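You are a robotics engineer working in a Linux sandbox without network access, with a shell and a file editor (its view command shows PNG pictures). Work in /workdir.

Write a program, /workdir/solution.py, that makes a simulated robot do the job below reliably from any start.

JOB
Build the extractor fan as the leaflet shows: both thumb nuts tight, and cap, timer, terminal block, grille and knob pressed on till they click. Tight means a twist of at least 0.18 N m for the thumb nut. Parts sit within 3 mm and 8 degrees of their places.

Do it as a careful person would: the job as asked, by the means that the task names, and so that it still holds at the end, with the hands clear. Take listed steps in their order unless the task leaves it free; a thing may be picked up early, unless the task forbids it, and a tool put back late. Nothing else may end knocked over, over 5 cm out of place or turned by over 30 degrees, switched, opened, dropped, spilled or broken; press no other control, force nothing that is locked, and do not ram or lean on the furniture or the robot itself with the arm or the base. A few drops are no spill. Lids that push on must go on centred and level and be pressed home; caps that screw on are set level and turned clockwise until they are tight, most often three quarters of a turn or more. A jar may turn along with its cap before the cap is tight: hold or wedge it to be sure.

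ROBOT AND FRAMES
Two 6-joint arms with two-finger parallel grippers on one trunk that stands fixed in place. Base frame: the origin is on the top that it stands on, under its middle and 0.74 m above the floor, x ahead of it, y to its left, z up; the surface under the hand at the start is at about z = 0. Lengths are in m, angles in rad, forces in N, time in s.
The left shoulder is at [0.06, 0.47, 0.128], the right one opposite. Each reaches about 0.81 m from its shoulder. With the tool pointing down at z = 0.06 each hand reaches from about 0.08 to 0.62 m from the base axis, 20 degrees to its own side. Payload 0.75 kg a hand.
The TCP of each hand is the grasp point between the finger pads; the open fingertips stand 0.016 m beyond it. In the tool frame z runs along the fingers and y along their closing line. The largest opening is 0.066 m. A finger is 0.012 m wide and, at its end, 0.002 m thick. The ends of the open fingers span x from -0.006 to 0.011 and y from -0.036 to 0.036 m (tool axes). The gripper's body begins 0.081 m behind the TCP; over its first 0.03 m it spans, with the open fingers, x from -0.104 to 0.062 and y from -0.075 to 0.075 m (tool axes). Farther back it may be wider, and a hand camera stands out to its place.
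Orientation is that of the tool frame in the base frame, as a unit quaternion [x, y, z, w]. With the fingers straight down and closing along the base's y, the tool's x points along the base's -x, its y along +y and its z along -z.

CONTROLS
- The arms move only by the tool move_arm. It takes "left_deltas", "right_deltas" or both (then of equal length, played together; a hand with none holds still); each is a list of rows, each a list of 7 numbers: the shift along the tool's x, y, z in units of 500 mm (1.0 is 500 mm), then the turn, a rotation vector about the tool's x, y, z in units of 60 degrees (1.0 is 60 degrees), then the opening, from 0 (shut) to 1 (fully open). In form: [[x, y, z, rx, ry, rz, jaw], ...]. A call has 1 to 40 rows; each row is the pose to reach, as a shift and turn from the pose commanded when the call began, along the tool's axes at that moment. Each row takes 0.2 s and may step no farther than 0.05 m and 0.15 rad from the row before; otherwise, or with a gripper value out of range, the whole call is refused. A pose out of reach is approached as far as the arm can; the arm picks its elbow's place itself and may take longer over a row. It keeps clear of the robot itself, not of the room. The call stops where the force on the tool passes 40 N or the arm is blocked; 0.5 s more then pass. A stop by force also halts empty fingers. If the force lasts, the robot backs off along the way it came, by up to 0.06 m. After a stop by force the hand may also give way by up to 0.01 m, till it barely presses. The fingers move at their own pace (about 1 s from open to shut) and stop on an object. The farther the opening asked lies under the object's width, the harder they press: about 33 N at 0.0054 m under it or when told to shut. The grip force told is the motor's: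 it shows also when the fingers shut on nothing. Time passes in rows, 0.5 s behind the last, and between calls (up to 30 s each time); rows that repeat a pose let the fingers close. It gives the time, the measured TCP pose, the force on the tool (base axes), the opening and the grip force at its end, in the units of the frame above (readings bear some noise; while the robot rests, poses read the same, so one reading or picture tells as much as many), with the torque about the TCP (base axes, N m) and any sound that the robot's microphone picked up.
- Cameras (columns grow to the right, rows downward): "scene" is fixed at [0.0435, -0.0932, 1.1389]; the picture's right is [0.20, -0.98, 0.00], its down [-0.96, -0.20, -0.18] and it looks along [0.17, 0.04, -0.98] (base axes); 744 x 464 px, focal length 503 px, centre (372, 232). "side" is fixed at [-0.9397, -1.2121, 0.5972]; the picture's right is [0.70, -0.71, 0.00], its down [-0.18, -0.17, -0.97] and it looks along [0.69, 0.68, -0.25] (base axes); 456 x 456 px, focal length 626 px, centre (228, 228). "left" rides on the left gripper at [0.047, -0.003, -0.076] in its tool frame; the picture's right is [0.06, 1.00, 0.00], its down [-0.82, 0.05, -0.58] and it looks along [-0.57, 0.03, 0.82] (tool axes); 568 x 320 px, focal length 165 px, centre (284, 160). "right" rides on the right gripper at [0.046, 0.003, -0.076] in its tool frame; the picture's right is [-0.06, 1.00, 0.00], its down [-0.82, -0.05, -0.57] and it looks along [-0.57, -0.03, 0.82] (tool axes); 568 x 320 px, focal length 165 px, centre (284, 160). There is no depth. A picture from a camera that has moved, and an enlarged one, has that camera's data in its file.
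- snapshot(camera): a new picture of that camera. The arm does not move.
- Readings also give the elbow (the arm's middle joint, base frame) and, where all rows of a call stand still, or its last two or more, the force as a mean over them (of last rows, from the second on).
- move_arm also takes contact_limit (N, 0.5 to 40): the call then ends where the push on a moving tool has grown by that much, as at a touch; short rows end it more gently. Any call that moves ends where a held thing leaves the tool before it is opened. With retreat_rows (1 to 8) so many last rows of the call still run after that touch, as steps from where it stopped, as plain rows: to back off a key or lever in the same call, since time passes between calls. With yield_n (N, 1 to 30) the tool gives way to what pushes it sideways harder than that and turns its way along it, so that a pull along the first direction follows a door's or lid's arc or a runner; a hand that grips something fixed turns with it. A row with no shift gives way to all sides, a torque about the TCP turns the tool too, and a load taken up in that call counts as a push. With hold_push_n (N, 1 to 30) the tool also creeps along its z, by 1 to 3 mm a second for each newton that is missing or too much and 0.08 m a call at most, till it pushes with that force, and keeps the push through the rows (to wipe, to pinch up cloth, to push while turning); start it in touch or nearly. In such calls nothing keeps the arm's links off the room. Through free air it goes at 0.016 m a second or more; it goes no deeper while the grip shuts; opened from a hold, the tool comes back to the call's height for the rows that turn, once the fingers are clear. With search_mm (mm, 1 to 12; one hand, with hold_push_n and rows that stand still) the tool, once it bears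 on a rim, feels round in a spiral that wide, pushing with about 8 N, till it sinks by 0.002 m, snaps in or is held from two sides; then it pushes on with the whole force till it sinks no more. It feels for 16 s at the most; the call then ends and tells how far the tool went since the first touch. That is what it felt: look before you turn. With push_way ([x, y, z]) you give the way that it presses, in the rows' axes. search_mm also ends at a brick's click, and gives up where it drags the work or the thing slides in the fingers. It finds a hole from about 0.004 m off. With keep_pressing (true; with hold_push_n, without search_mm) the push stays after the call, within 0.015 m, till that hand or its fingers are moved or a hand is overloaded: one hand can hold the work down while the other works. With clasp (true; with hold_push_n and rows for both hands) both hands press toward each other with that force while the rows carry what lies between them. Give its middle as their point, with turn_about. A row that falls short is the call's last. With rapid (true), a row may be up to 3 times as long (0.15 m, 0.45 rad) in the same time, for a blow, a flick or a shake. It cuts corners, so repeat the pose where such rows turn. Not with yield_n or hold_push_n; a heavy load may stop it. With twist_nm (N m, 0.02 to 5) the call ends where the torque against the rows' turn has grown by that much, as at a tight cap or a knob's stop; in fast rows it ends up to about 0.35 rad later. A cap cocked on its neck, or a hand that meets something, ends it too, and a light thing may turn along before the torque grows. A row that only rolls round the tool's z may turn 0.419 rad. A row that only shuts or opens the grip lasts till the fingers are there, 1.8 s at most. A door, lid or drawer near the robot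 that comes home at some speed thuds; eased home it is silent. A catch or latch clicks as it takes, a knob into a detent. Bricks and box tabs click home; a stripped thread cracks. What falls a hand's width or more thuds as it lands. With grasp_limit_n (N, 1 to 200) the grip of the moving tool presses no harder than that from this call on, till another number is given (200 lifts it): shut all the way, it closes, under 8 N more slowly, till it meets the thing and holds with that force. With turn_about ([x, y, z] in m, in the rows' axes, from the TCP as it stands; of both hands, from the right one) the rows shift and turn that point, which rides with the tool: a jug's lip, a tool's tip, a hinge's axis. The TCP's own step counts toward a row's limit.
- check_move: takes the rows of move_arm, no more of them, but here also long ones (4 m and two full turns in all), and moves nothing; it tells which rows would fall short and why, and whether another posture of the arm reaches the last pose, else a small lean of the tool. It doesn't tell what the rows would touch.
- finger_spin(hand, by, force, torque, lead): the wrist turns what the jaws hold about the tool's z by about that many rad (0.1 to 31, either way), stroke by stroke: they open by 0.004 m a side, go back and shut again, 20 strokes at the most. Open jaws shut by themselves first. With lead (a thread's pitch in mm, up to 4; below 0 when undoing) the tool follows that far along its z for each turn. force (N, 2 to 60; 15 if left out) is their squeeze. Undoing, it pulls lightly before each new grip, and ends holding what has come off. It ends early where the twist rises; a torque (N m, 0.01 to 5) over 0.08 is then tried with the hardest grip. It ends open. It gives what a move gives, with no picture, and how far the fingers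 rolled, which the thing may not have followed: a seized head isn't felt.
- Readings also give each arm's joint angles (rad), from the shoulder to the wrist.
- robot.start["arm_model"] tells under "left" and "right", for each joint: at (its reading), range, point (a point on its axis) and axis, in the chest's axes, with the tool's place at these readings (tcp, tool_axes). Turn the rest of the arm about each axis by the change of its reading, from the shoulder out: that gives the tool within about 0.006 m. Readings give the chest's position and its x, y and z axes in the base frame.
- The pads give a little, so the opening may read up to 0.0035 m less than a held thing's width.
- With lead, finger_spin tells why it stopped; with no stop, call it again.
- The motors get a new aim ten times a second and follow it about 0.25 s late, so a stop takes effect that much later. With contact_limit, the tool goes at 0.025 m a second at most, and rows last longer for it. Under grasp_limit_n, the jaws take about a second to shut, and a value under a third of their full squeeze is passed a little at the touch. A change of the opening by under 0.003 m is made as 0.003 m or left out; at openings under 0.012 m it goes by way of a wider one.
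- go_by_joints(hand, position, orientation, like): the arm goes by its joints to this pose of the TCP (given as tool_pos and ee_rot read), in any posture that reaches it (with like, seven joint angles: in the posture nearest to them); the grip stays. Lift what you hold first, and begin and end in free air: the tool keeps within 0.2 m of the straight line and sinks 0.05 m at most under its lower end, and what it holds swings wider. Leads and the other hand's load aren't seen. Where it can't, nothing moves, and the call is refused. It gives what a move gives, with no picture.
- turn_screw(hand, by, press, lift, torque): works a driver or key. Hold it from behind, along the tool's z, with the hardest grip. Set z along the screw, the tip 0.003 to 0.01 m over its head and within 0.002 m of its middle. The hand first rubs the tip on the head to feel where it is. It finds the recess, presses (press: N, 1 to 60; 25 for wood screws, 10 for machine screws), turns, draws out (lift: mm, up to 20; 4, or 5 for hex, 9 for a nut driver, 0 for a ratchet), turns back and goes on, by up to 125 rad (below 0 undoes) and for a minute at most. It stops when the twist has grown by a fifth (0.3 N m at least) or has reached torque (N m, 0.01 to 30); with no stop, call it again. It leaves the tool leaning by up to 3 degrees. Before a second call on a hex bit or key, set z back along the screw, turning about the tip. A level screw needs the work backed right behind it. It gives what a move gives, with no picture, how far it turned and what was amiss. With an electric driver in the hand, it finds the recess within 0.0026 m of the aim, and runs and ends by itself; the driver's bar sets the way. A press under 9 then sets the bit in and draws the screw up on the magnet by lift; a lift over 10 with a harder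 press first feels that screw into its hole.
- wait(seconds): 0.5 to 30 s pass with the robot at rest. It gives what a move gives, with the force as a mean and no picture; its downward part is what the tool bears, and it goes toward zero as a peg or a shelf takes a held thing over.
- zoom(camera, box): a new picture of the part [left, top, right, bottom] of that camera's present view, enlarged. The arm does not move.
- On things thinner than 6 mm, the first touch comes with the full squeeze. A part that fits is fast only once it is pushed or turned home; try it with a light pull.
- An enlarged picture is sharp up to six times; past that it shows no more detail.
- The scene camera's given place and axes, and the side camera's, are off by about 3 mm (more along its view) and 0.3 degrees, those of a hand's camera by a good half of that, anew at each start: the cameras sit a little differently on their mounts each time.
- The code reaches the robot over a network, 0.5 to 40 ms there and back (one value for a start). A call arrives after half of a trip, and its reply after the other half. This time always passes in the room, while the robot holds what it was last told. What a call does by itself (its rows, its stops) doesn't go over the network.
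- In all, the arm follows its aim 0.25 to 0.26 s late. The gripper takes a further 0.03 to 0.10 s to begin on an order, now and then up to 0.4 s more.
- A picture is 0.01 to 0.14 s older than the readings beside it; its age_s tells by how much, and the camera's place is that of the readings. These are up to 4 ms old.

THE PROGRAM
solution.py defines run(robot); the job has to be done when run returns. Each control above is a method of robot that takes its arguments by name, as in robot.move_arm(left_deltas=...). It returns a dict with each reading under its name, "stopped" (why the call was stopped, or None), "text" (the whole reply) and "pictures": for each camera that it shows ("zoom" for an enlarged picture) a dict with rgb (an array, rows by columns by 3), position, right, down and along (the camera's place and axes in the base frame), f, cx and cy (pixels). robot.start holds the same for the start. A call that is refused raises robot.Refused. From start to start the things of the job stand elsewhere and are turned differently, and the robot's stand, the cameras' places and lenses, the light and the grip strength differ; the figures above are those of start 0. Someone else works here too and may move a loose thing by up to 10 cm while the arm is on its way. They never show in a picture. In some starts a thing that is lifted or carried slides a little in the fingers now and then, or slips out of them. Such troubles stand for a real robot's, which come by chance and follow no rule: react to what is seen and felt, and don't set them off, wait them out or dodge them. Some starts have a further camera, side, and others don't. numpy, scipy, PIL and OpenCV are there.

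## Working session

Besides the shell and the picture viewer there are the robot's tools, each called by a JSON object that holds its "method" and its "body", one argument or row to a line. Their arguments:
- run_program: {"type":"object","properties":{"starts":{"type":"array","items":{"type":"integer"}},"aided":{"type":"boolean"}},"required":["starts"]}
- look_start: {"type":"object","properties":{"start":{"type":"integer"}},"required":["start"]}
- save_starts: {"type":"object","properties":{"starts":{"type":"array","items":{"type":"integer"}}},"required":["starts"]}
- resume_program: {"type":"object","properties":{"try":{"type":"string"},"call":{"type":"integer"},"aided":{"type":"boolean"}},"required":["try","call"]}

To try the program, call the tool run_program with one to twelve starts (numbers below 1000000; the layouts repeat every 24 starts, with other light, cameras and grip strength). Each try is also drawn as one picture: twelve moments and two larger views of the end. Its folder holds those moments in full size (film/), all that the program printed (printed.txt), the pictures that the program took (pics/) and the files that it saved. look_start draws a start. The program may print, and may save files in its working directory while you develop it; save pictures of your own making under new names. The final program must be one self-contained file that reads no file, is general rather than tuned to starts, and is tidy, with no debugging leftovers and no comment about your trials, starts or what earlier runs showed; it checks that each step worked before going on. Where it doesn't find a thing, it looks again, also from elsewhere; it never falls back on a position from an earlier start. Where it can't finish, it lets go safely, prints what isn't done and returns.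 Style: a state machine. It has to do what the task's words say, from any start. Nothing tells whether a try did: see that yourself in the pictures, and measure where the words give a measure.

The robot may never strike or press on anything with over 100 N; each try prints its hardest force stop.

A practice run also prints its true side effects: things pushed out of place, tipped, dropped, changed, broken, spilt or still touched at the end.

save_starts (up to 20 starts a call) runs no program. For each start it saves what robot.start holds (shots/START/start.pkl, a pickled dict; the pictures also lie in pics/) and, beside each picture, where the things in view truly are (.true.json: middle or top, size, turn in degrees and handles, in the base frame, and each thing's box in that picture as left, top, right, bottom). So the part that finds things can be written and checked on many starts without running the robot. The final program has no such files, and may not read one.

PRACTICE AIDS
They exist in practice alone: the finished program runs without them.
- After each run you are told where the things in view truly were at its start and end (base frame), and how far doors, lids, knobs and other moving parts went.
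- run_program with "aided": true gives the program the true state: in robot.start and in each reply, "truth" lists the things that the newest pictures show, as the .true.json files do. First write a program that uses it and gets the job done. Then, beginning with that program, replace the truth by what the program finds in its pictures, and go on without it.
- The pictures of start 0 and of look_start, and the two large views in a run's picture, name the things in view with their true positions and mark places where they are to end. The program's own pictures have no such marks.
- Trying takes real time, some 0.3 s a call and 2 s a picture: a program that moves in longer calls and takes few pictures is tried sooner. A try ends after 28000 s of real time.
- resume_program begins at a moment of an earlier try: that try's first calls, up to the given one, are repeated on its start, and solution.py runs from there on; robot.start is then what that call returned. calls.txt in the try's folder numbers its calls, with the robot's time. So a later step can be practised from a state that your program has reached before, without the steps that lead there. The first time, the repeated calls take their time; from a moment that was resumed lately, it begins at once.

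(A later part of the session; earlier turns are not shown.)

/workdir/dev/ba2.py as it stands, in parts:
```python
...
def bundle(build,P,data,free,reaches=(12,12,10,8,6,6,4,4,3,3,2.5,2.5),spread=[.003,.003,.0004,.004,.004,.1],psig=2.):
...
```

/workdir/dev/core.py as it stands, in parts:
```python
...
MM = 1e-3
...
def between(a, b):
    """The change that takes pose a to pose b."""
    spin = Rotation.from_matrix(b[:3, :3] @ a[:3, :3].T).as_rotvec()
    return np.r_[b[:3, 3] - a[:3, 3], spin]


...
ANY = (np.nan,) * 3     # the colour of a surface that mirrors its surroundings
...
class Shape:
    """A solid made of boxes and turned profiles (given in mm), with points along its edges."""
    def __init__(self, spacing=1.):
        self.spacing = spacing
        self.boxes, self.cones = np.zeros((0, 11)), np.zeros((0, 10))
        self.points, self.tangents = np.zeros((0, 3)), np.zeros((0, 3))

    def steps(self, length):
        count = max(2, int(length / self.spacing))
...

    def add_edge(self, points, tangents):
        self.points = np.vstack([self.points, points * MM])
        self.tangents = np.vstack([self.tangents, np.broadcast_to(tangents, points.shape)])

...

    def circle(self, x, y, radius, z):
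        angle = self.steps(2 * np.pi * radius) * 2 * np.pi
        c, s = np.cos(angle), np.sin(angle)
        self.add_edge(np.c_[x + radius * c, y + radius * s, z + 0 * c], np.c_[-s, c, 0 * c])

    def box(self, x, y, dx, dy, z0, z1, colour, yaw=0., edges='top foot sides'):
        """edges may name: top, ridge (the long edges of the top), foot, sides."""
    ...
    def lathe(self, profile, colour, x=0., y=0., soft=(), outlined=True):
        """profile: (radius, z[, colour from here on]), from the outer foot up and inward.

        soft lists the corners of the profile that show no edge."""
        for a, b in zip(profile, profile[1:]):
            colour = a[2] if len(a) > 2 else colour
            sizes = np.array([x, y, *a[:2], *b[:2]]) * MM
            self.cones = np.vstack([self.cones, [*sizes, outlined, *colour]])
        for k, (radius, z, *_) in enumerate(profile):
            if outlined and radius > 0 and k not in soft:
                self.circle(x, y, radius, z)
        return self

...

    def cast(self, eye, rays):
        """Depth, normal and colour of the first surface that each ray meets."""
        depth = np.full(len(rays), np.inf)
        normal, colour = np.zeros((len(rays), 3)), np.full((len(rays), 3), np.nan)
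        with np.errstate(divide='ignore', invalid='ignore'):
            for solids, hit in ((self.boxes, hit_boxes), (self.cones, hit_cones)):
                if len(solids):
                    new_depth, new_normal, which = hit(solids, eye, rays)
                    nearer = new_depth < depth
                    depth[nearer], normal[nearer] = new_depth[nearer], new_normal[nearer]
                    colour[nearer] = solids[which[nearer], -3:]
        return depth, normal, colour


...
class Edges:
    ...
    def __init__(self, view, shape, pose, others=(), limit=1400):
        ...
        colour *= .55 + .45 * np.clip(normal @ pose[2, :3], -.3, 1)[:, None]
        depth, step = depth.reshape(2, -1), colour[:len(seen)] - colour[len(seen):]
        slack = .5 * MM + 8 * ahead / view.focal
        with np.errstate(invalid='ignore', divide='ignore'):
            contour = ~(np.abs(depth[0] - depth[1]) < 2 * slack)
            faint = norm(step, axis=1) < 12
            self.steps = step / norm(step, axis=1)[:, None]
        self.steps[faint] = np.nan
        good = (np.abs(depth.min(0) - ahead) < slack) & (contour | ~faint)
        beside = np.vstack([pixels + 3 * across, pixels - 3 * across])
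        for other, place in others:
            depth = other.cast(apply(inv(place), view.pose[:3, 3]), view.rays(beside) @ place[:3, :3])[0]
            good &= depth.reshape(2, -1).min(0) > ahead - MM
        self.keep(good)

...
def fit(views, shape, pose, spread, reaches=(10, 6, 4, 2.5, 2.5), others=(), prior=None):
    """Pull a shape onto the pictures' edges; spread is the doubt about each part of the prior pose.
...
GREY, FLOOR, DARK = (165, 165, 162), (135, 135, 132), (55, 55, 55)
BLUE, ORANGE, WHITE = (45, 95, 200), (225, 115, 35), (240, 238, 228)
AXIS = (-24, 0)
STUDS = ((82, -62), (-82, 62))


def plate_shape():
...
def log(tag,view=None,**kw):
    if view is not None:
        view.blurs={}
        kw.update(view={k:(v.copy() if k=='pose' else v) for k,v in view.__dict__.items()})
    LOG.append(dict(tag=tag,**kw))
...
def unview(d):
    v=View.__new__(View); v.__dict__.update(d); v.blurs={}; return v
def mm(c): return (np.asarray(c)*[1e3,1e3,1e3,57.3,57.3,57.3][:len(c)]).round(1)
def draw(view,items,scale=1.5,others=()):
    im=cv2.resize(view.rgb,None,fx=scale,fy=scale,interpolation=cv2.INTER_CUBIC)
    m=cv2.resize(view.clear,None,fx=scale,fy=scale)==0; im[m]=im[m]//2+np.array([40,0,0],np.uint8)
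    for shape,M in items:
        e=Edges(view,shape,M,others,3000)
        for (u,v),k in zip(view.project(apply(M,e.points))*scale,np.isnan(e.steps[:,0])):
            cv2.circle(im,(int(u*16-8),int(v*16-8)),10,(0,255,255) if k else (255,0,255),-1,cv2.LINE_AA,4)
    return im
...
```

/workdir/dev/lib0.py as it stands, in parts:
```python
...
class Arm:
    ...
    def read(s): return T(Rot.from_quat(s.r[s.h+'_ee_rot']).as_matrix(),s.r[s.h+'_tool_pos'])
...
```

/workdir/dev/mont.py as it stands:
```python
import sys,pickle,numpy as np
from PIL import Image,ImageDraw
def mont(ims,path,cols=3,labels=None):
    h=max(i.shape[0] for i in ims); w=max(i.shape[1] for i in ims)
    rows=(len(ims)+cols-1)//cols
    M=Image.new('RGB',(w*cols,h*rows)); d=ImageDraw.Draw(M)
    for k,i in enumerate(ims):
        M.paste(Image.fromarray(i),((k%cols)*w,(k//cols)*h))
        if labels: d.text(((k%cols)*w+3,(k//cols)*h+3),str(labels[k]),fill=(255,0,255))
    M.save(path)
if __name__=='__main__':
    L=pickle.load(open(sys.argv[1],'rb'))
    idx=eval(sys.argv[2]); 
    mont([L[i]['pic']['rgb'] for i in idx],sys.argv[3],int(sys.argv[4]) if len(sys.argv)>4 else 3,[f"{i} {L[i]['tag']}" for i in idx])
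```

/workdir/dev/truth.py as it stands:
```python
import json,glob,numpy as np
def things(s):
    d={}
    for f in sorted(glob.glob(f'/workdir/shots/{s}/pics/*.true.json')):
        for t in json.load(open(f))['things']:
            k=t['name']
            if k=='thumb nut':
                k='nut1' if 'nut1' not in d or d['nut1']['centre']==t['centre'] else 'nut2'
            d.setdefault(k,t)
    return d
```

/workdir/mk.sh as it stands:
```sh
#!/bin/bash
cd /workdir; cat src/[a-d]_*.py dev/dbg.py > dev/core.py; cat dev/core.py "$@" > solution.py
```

View /tmp/a.png

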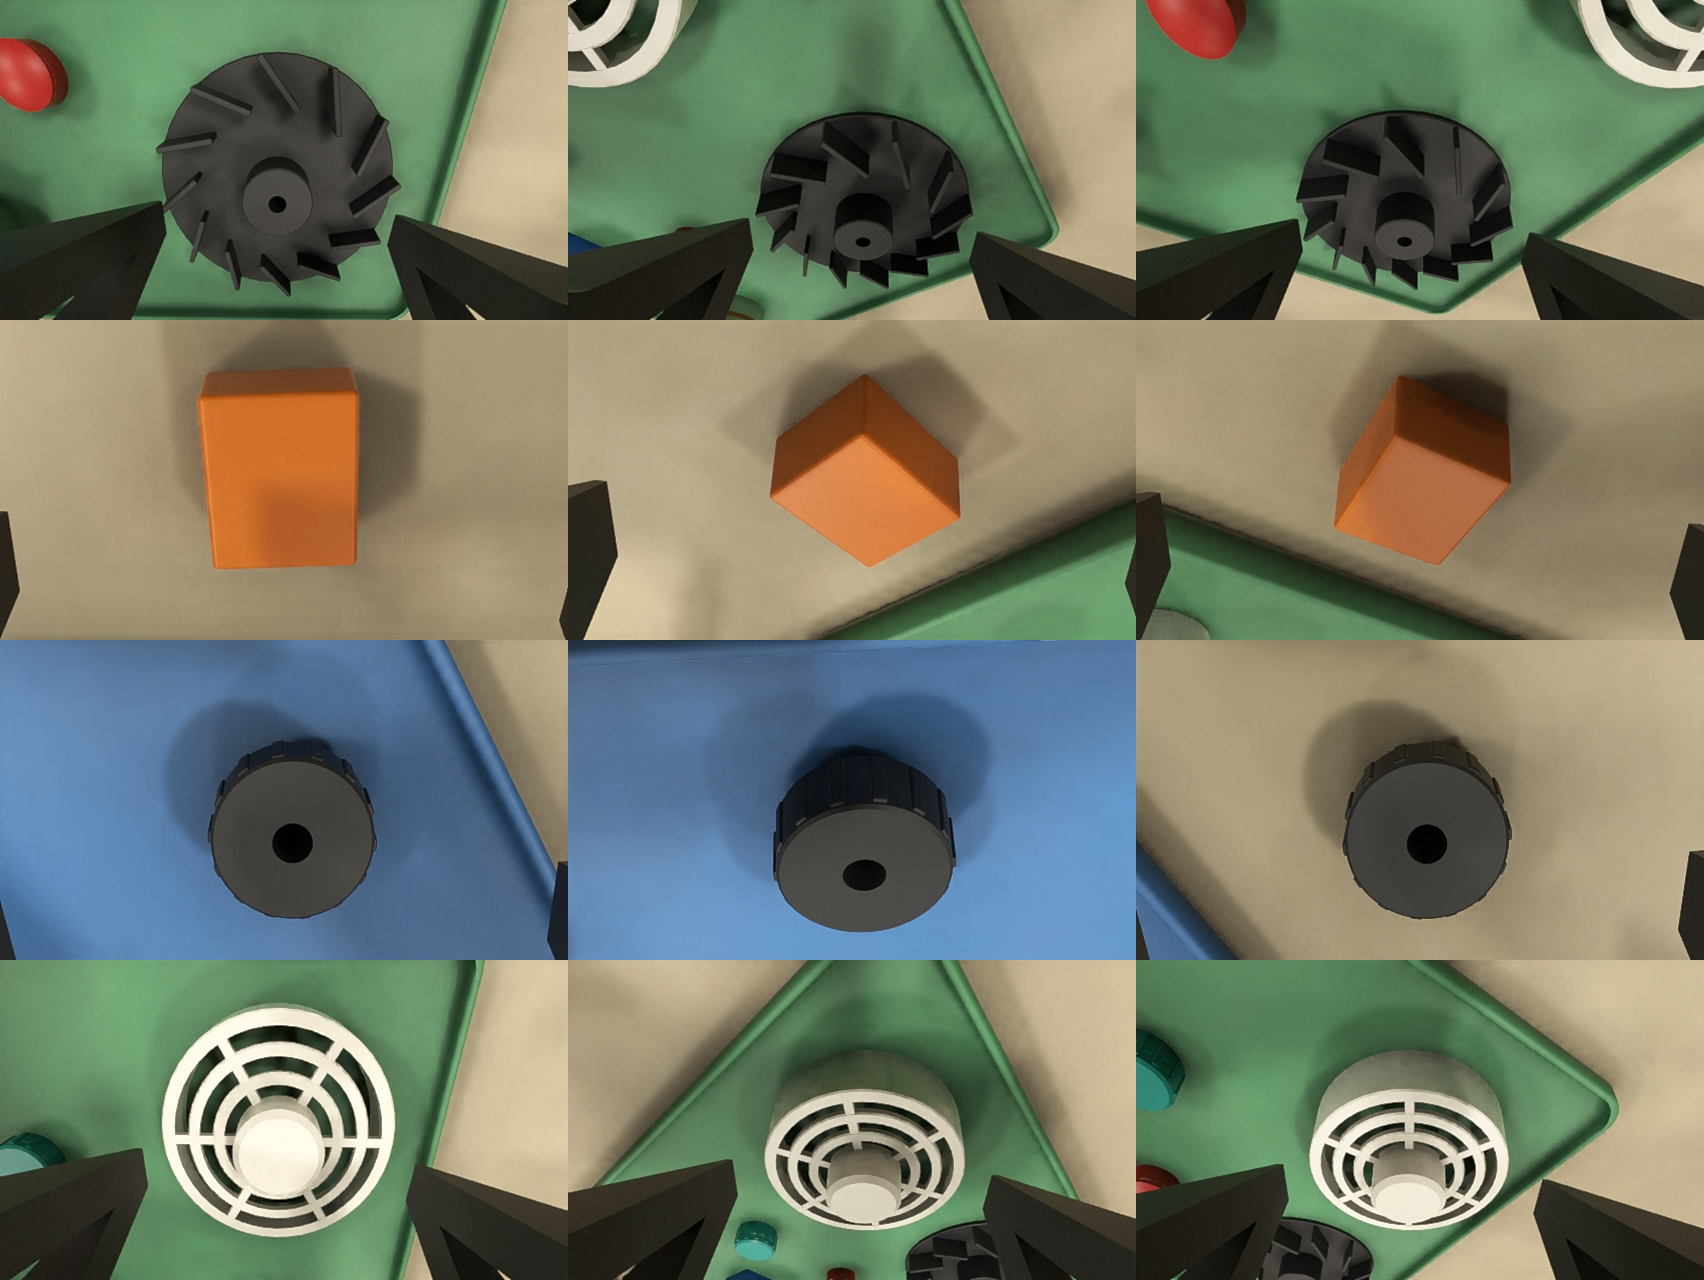

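```bash
cd /workdir; python - <<'E'
import re
p='src/b_vision.py'; s=open(p).read()
s=s.replace("""        self.points, self.tangents = np.zeros((0, 3)), np.zeros((0, 3))

    def steps""","""        self.points, self.tangents, self.soft = np.zeros((0, 3)), np.zeros((0, 3)), np.zeros(0, bool)

    def steps""")
s=s.replace("""    def add_edge(self, points, tangents):
        self.points = np.vstack([self.points, points * MM])
""","""    def add_edge(self, points, tangents, soft=False):
        self.points = np.vstack([self.points, points * MM])
        self.soft = np.r_[self.soft, [soft] * len(points)]
""")
s=s.replace("def circle(self, x, y, radius, z):","def circle(self, x, y, radius, z, soft):")
s=s.replace("np.c_[-s, c, 0 * c])","np.c_[-s, c, 0 * c], soft)")
s=s.replace("soft lists the corners of the profile that show no edge.","soft lists the corners of the profile that show only where they form the contour.")
s=s.replace("""            if outlined and radius > 0 and k not in soft:
                self.circle(x, y, radius, z)""","""            if outlined and radius > 0:
                self.circle(x, y, radius, z, k in soft)""")
s=s.replace("""        good = (np.abs(depth.min(0) - ahead) < slack) & (contour | ~faint)
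""","""        curved = self.index >= len(shape.points)
        soft = np.r_[shape.soft, True][np.where(curved, -1, self.index)]
        good = (np.abs(depth.min(0) - ahead) < slack + 7 * MM * curved) & (contour | ~(faint | soft))
""")
s=s.replace("""    def cast(self, eye, rays):""","""    def distance(self, points):
        \"\"\"How far each point is from the solid.\"\"\"
        offset = points[:, None] - self.boxes[:, :3]
        x, y, z, c, s = *offset.transpose(2, 0, 1), *self.boxes[:, 6:8].T
        beyond = np.abs(np.stack([c * x + s * y, c * y - s * x, z], -1)) - self.boxes[:, 3:6]
        x, y, r0, z0, r1, z1 = self.cones[:, :6].T
        radius = np.hypot(points[:, :1] - x, points[:, 1:2] - y)
        aside = np.maximum(np.minimum(r0, r1) - radius, radius - np.maximum(r0, r1))
        above = points[:, 2:] - np.maximum(z0, z1)
        return np.c_[norm(np.maximum(beyond, 0), axis=2),
                     np.hypot(np.maximum(aside, 0), np.maximum(above, 0))].min(1)

    def cast(self, eye, rays):""")
open(p,'w').write(s)

p='src/c_shapes.py'; s=open(p).read()
s=s.replace("""BLUE, ORANGE, WHITE = (45, 95, 200), (225, 115, 35), (240, 238, 228)
""","""BLUE, ORANGE, WHITE = (45, 95, 200), (225, 115, 35), (240, 238, 228)
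RED, TEAL, BRASS, FOAM, HOLE = (205, 45, 40), (50, 150, 135), (200, 150, 40), (90, 130, 205), (5, 5, 5)
""")
s+='''

def hood_shape():
    shape = Shape(1.5).box(0, 0, 200, 160, 0, 62, WHITE)
    shape.box(52, 24, 35.5, 84, 62, 76, WHITE, edges='top foot')
    shape.lathe([(33.25, 62), (33.25, 69), (29.6, 69), (29.6, 62)], WHITE, *AXIS)
    shape.lathe([(25.3, 62.05), (0, 62.05)], DARK, *AXIS)
    for yaw in (0, np.pi / 2):
        shape.box(*AXIS, 50.6, 3.8, 59, 62.1, WHITE, yaw, 'ridge')
    for stud in STUDS:
        shape.lathe([(3.85, 62.05), (0, 62.05)], DARK, *stud)
    return shape.lathe([(2.9, 76), (2.9, 84.3), (2.2, 85), (0, 85)], GREY, *KNOB_SHAFT, soft=(1,))


def motor_shape():
    body = [(21, 0), (21, 13.4, (80, 60, 20)), (21, 16, ANY), (21, 20.9, GREY), (19.9, 22, (215, 210, 200))]
    shaft = [(7, 22, BRASS), (7, 24), (3, 24, ANY), (3, 50), (1.9, 51), (0, 51)]
    return Shape(.7).lathe(body + shaft, ANY)


def impeller_shape():
    profile = [(45.9, 0), (45.9, 2), (12.9, 2), (12.9, 18), (12.4, 18.6), (3.2, 18.6, HOLE), (3.2, 0)]
    return Shape(.7).lathe(profile, DARK, soft=(2, 3))


def cap_shape():
    profile = [(10, 0), (10, 10.6), (9.2, 11.9), (7.1, 13), (3.8, 13.7), (0, 14)]
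    return Shape(.5).lathe(profile, RED, soft=(1, 2, 3, 4))


def capacitor_shape():
    sleeve = (190, 190, 175)
    profile = [(11, 0), (11, 28.4, (30, 30, 30)), (11, 30, sleeve), (11, 36.5), (10, 38, WHITE), (0, 38)]
    return Shape(.5).lathe(profile, sleeve, soft=(3,))


def terminal_shape():
    return Shape(.6).box(0, 0, 23.6, 15.6, .2, 27.8, ORANGE)


def timer_shape():
    return Shape(.7).box(0, 0, 25.6, 39.5, .2, 31.8, BLUE)


def nut_shape():
    profile = [(13.2, 3.5), (13.2, 14.3), (12.5, 15), (3.27, 15, HOLE), (3.27, 3.5)]
    return Shape(.5).lathe(profile, DARK, soft=(0, 1))


def pad_shape():
    return Shape(1).lathe([(29, 0), (29, 15.8), (28, 17), (0, 17)], FOAM, soft=(1,))


def knob_shape():
    return Shape(.5).lathe([(11.1, 0), (11.1, 13), (10.1, 14), (0, 14)], TEAL, soft=(1,))


def grille_shape():
    rings = [(radius, 20.75, (DARK, WHITE)[k % 2]) for k, radius in enumerate((33.65, 29.6, 25.6, 21.7, 17.6))]
    boss = [(14.5, 20.75, WHITE), (14.5, 33.2), (13, 35.5), (0, 35.5)]
    return Shape(.8).lathe([(37.9, 0), (37.9, 20.75)] + rings + boss, WHITE, soft=(7, 8))
'''
s=s.replace("STUDS = ((82, -62), (-82, 62))\n","STUDS = ((82, -62), (-82, 62))\nKNOB_SHAFT = (52, 36.2)\n")
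open(p,'w').write(s)
E
./mk.sh /dev/null; cd dev; cat > t14.py <<'E'
from core import *
from mont import mont
L=pickle.load(open('../runs/010_start5/log.pkl','rb'))
S={'fan motor':motor_shape(),'impeller':impeller_shape(),'spinner cap':cap_shape(),'timer knob':knob_shape(),'capacitor':capacitor_shape(),'filter pad':pad_shape(),'thumb nut':nut_shape(),'round grille':grille_shape(),'timer module':timer_shape()}
ims=[]
for n,s in S.items():
    ls=[l for l in L if l['tag']==n][:3]
    for k,l in enumerate(ls):
        v=unview(l['view']); M,sc,C=fit([v],s,l['M'],[.003,.003,.003,.002,.002,.05],(14,10,6,4,2.5,2.5))
        print(n,'%.2f'%sc,mm(between(l['M'],M))[:3],mm(np.sqrt(np.diag(C))*10)[:3]/10)
        if k==1: ims.append(draw(v,[(s,M)],1.5)[:,180:-180])
mont(ims,'/tmp/a.png',3)
E
python t14.py
```

```text
fan motor 0.62 [0.  0.9 0.5] [0.09 0.06 0.28]
fan motor 0.57 [0.1 1.2 0.7] [0.21 0.17 0.29]
fan motor 0.59 [-0.2  1.4  0.2] [0.22 0.15 0.29]
impeller 0.64 [0.  0.2 0.6] [0.06 0.07 0.19]
impeller 0.60 [0.1 0.3 1. ] [0.13 0.12 0.22]
impeller 0.58 [0.1 0.2 0.9] [0.14 0.11 0.22]
spinner cap 0.83 [-0.3  0.8  0.7] [0.08 0.03 0.22]
spinner cap 0.65 [ 0.6 -0.   0. ] [0.17 0.14 0.24]
spinner cap 0.60 [ 0.4  1.1 -0. ] [0.19 0.12 0.24]
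timer knob 0.72 [ 0.8  0.6 -0.7] [0.08 0.03 0.21]
timer knob 0.58 [ 1.2 -0.4 -0.4] [0.18 0.15 0.21]
timer knob 0.64 [ 1.   1.  -0.3] [0.2  0.13 0.21]
capacitor 0.63 [-0.3  0.   1.6] [0.08 0.05 0.22]
capacitor 0.47 [-0.3  0.5  1.6] [0.2  0.16 0.26]
capacitor 0.47 [-0.4  0.2  1.3] [0.22 0.13 0.28]
filter pad 0.52 [-0.7  0.9  0.4] [0.06 0.06 0.21]
filter pad 0.50 [-0.5  0.8  0.5] [0.15 0.05 0.15]
thumb nut 0.54 [-1.2 -0.6  5.1] [0.06 0.08 0.22]
thumb nut 0.50 [-4.2  0.8  4.1] [0.22 0.04 0.2 ]
thumb nut 0.52 [-1.  -0.6  5. ] [0.06 0.08 0.22]
round grille 0.70 [-0.2  0.6  1. ] [0.08 0.07 0.19]
round grille 0.67 [0.1 0.5 0.9] [0.17 0.14 0.21]
round grille 0.68 [-0.3  0.6  1. ] [0.18 0.12 0.21]
timer module 0.57 [-0.4  0.5  0.7] [0.07 0.07 0.19]
timer module 0.87 [ 0.2  0.3 -0.3] [0.16 0.13 0.19]
timer module 0.85 [-0.1  0.4  0.3] [0.18 0.12 0.2 ]
```

View /tmp/a.png

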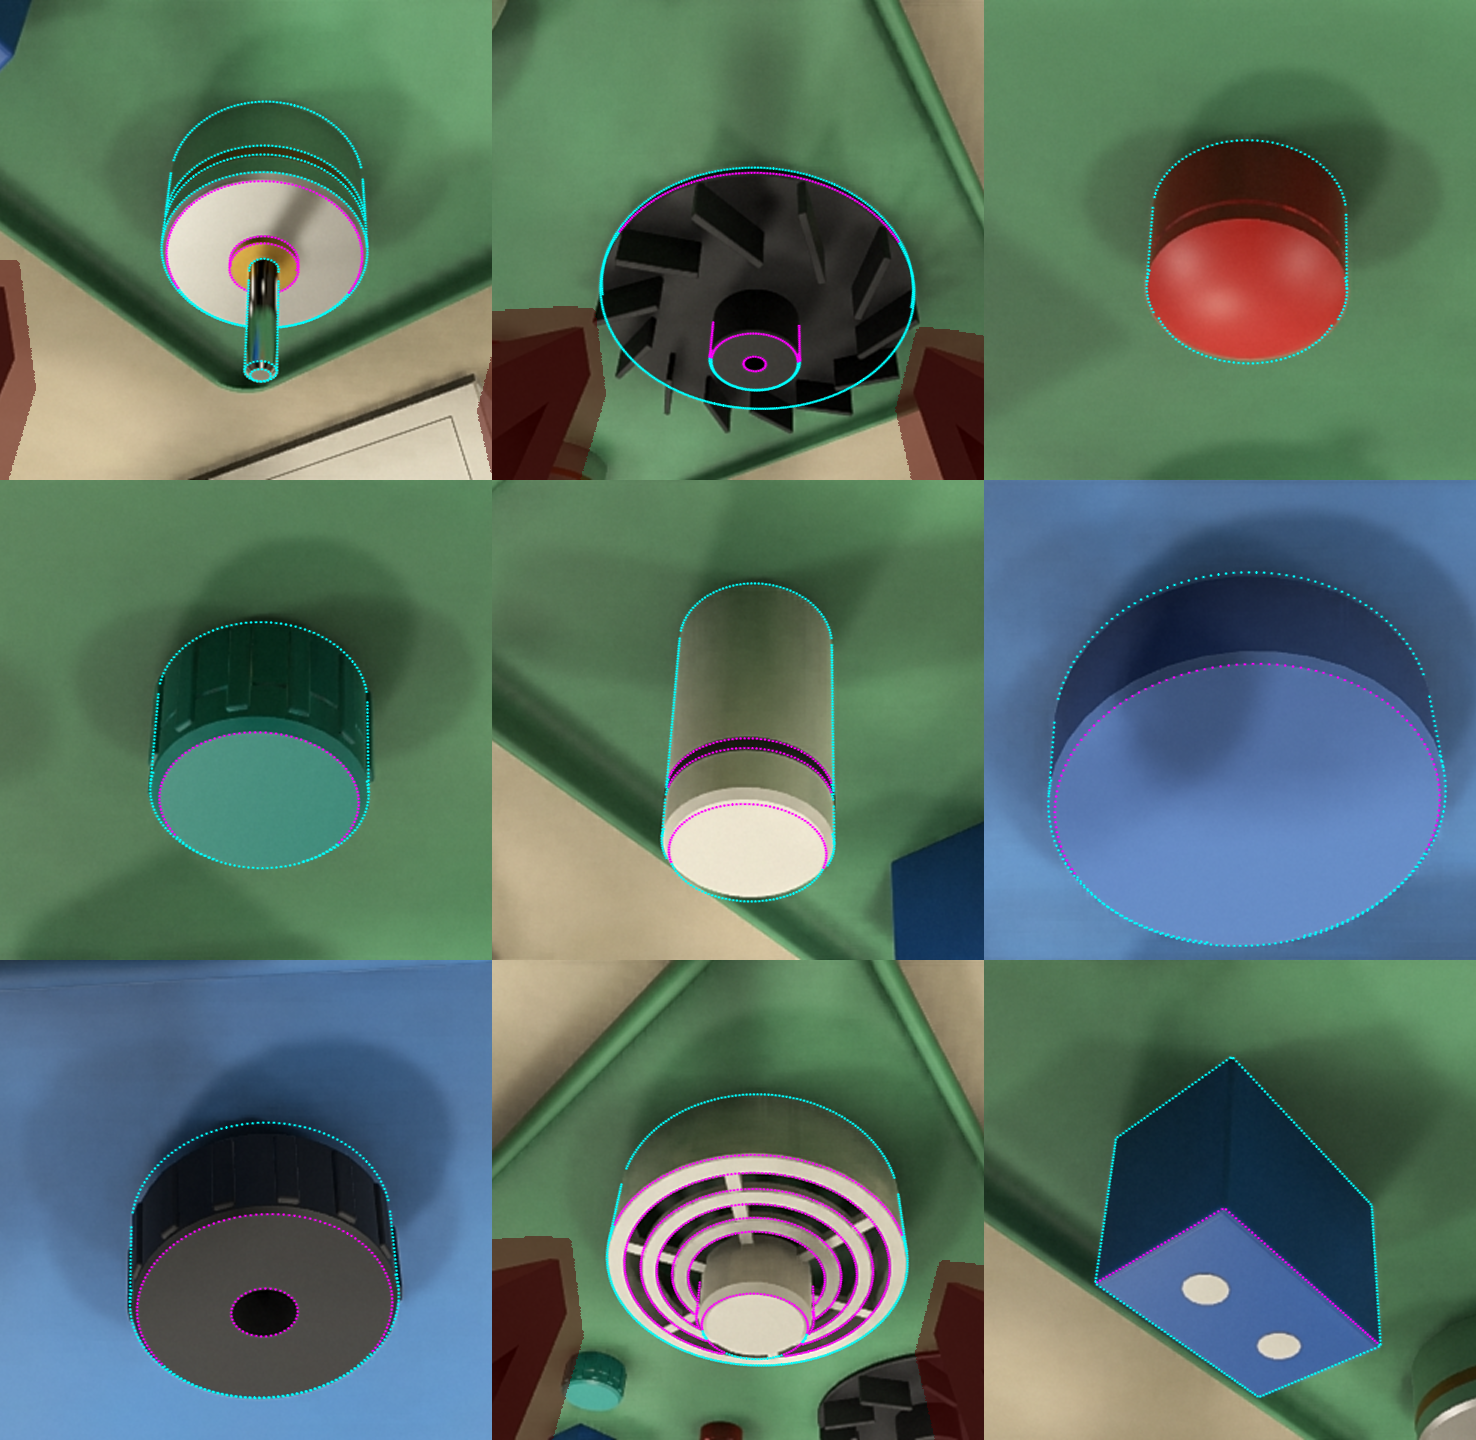

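```bash
cd /workdir/dev; cat > t15.py <<'E'
from ba2 import *
L=pickle.load(open('../runs/010_start5/log.pkl','rb'))
def cap(g): return Shape(.5).lathe([(g.r,0,(130,25,20)),(g.r,g.h,RED),(g.r*.92,g.h+g.d*.39),(g.r*.71,g.h+g.d*.71),(g.r*.38,g.h+g.d*.92),(0,g.h+g.d)],RED,soft=(2,3,4))
def knob(g): return Shape(.5).lathe([(g.r,0),(g.r,g.h-g.c),(g.r2,g.h),(0,g.h)],TEAL)
def capa(g): return Shape(.5).lathe([(g.r,0),(g.r,g.b0,(30,30,30)),(g.r,g.b1,(190,190,175)),(g.r,g.h-g.c,(215,210,195)),(g.r2,g.h,WHITE),(0,g.h)],(190,190,175))
def pad(g): return Shape(1).lathe([(g.r,0),(g.r,g.h-g.c),(g.r2,g.h),(0,g.h)],FOAM)
def nut(g): return Shape(.5).lathe([(g.r,g.f),(g.r,g.h-g.c),(g.r2,g.h,(75,75,72)),(g.b,g.h,(5,5,5)),(g.b,4)],(40,40,40))
def imp(g): return Shape(.7).lathe([(g.R,0),(g.R,g.t),(g.r,g.t),(g.r,g.h),(g.b,g.h,(5,5,5)),(g.b,0)],DARK,soft=(2,))
S={'spinner cap':(cap,dict(r=10,h=10.6,d=3.4)),'timer knob':(knob,dict(r=11.1,h=14,c=1.3,r2=10.1)),'capacitor':(capa,dict(r=11,h=38,c=1.5,r2=10,b0=28.4,b1=30)),'filter pad':(pad,dict(r=29,h=17,c=1.2,r2=28)),'thumb nut':(nut,dict(r=13.6,h=15,c=.8,r2=13,b=3.3,f=4)),'impeller':(imp,dict(R=45.9,t=2,r=12.9,h=18.6,b=3.2))}
ims=[]
for n,(f,P) in S.items():
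    ls=[l for l in L if l['tag']==n]
    if n=='thumb nut': data=[[[unview(l['view']) for l in ls[k:k+2]],ls[k]['M'].copy()] for k in(0,2)]
    else: data=[[[unview(l['view']) for l in ls],ls[0]['M'].copy()]]
    for d in data: d[1][2,3]+=.0006
    print(n)
    P,m=bundle(f,P,data,list(P),(8,8,6,6,4,4,3,3,2.5,2.5),spread=[.001,.001,.0002,.002,.002,.01])
    ims.append(draw(data[0][0][1],[(m,data[0][1])],1.5)[:,180:-180])
mont(ims,'/tmp/a.png',3)
E
python t15.py; python -c "
from truth import *
for k,t in things(5).items(): print(k,t['size'],t.get('foot_top_z'))"
```

```text
spinner cap
score [0.63] shift [array([-0.3,  0.7,  0.3,  0. , -0. ,  0. ])]
r=9.95(0.02), h=10.69(0.10), d=2.36(0.25)
timer knob
score [0.57] shift [array([ 0.2,  0.5,  0.4,  0. , -0. , -0. ])]
r=11.03(0.02), h=13.67(0.09), c=1.05(0.07), r2=10.02(0.03)
capacitor
score [0.56] shift [array([-0.1,  0.2,  0.4,  0. , -0. ,  0. ])]
r=11.06(0.02), h=37.51(0.08), c=1.10(0.07), r2=10.09(0.03), b0=28.41(0.09), b1=30.00(2.00)
filter pad
score [0.59] shift [array([-0.7,  0.7,  0.3,  0. ,  0. , -0. ])]
r=28.88(0.05), h=16.66(0.17), c=1.27(0.13), r2=27.97(0.04)
thumb nut
score [0.7  0.57] shift [array([-0.4,  0.8, -0.1,  0. , -0. , -0. ]), array([-0.2,  0.6,  0.1,  0. ,  0. ,  0. ])]
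r=13.52(0.02), h=14.98(0.15), c=0.50(0.05), r2=12.96(0.02), b=3.27(0.03), f=4.52(0.16)
impeller
score [0.66] shift [array([0.1, 0.2, 0.3, 0. , 0.1, 0. ])]
R=45.93(0.04), t=1.89(0.13), r=12.82(0.06), h=18.12(0.15), b=3.00(0.13)
fan back plate [0.2, 0.16, 0.08] [0.0, 0.08]
fan motor [0.042, 0.042, 0.051] [0.004, 0.055]
impeller [0.092, 0.092, 0.019] [0.004, 0.023]
capacitor [0.022, 0.022, 0.038] [0.004, 0.042]
fan hood [0.2, 0.16, 0.085] [0.004, 0.089]
filter pad [0.058, 0.058, 0.017] [0.004, 0.021]
spinner cap [0.02, 0.02, 0.014] [0.004, 0.018]
timer module [0.026, 0.04, 0.032] [0.004, 0.036]
terminal block [0.024, 0.016, 0.028] [0.0, 0.016]
nut1 [0.026, 0.026, 0.015] [0.004, 0.019]
nut2 [0.026, 0.026, 0.015] [0.0, 0.015]
round grille [0.075, 0.075, 0.035] [0.004, 0.039]
timer knob [0.022, 0.022, 0.014] [0.004, 0.018]Traceback (most recent call last):
  File "<string>", line 3, in <module>
    for k,t in things(5).items(): print(k,t['size'],t.get('foot_top_z'))
                                          ~^^^^^^^^
KeyError: 'size'
```

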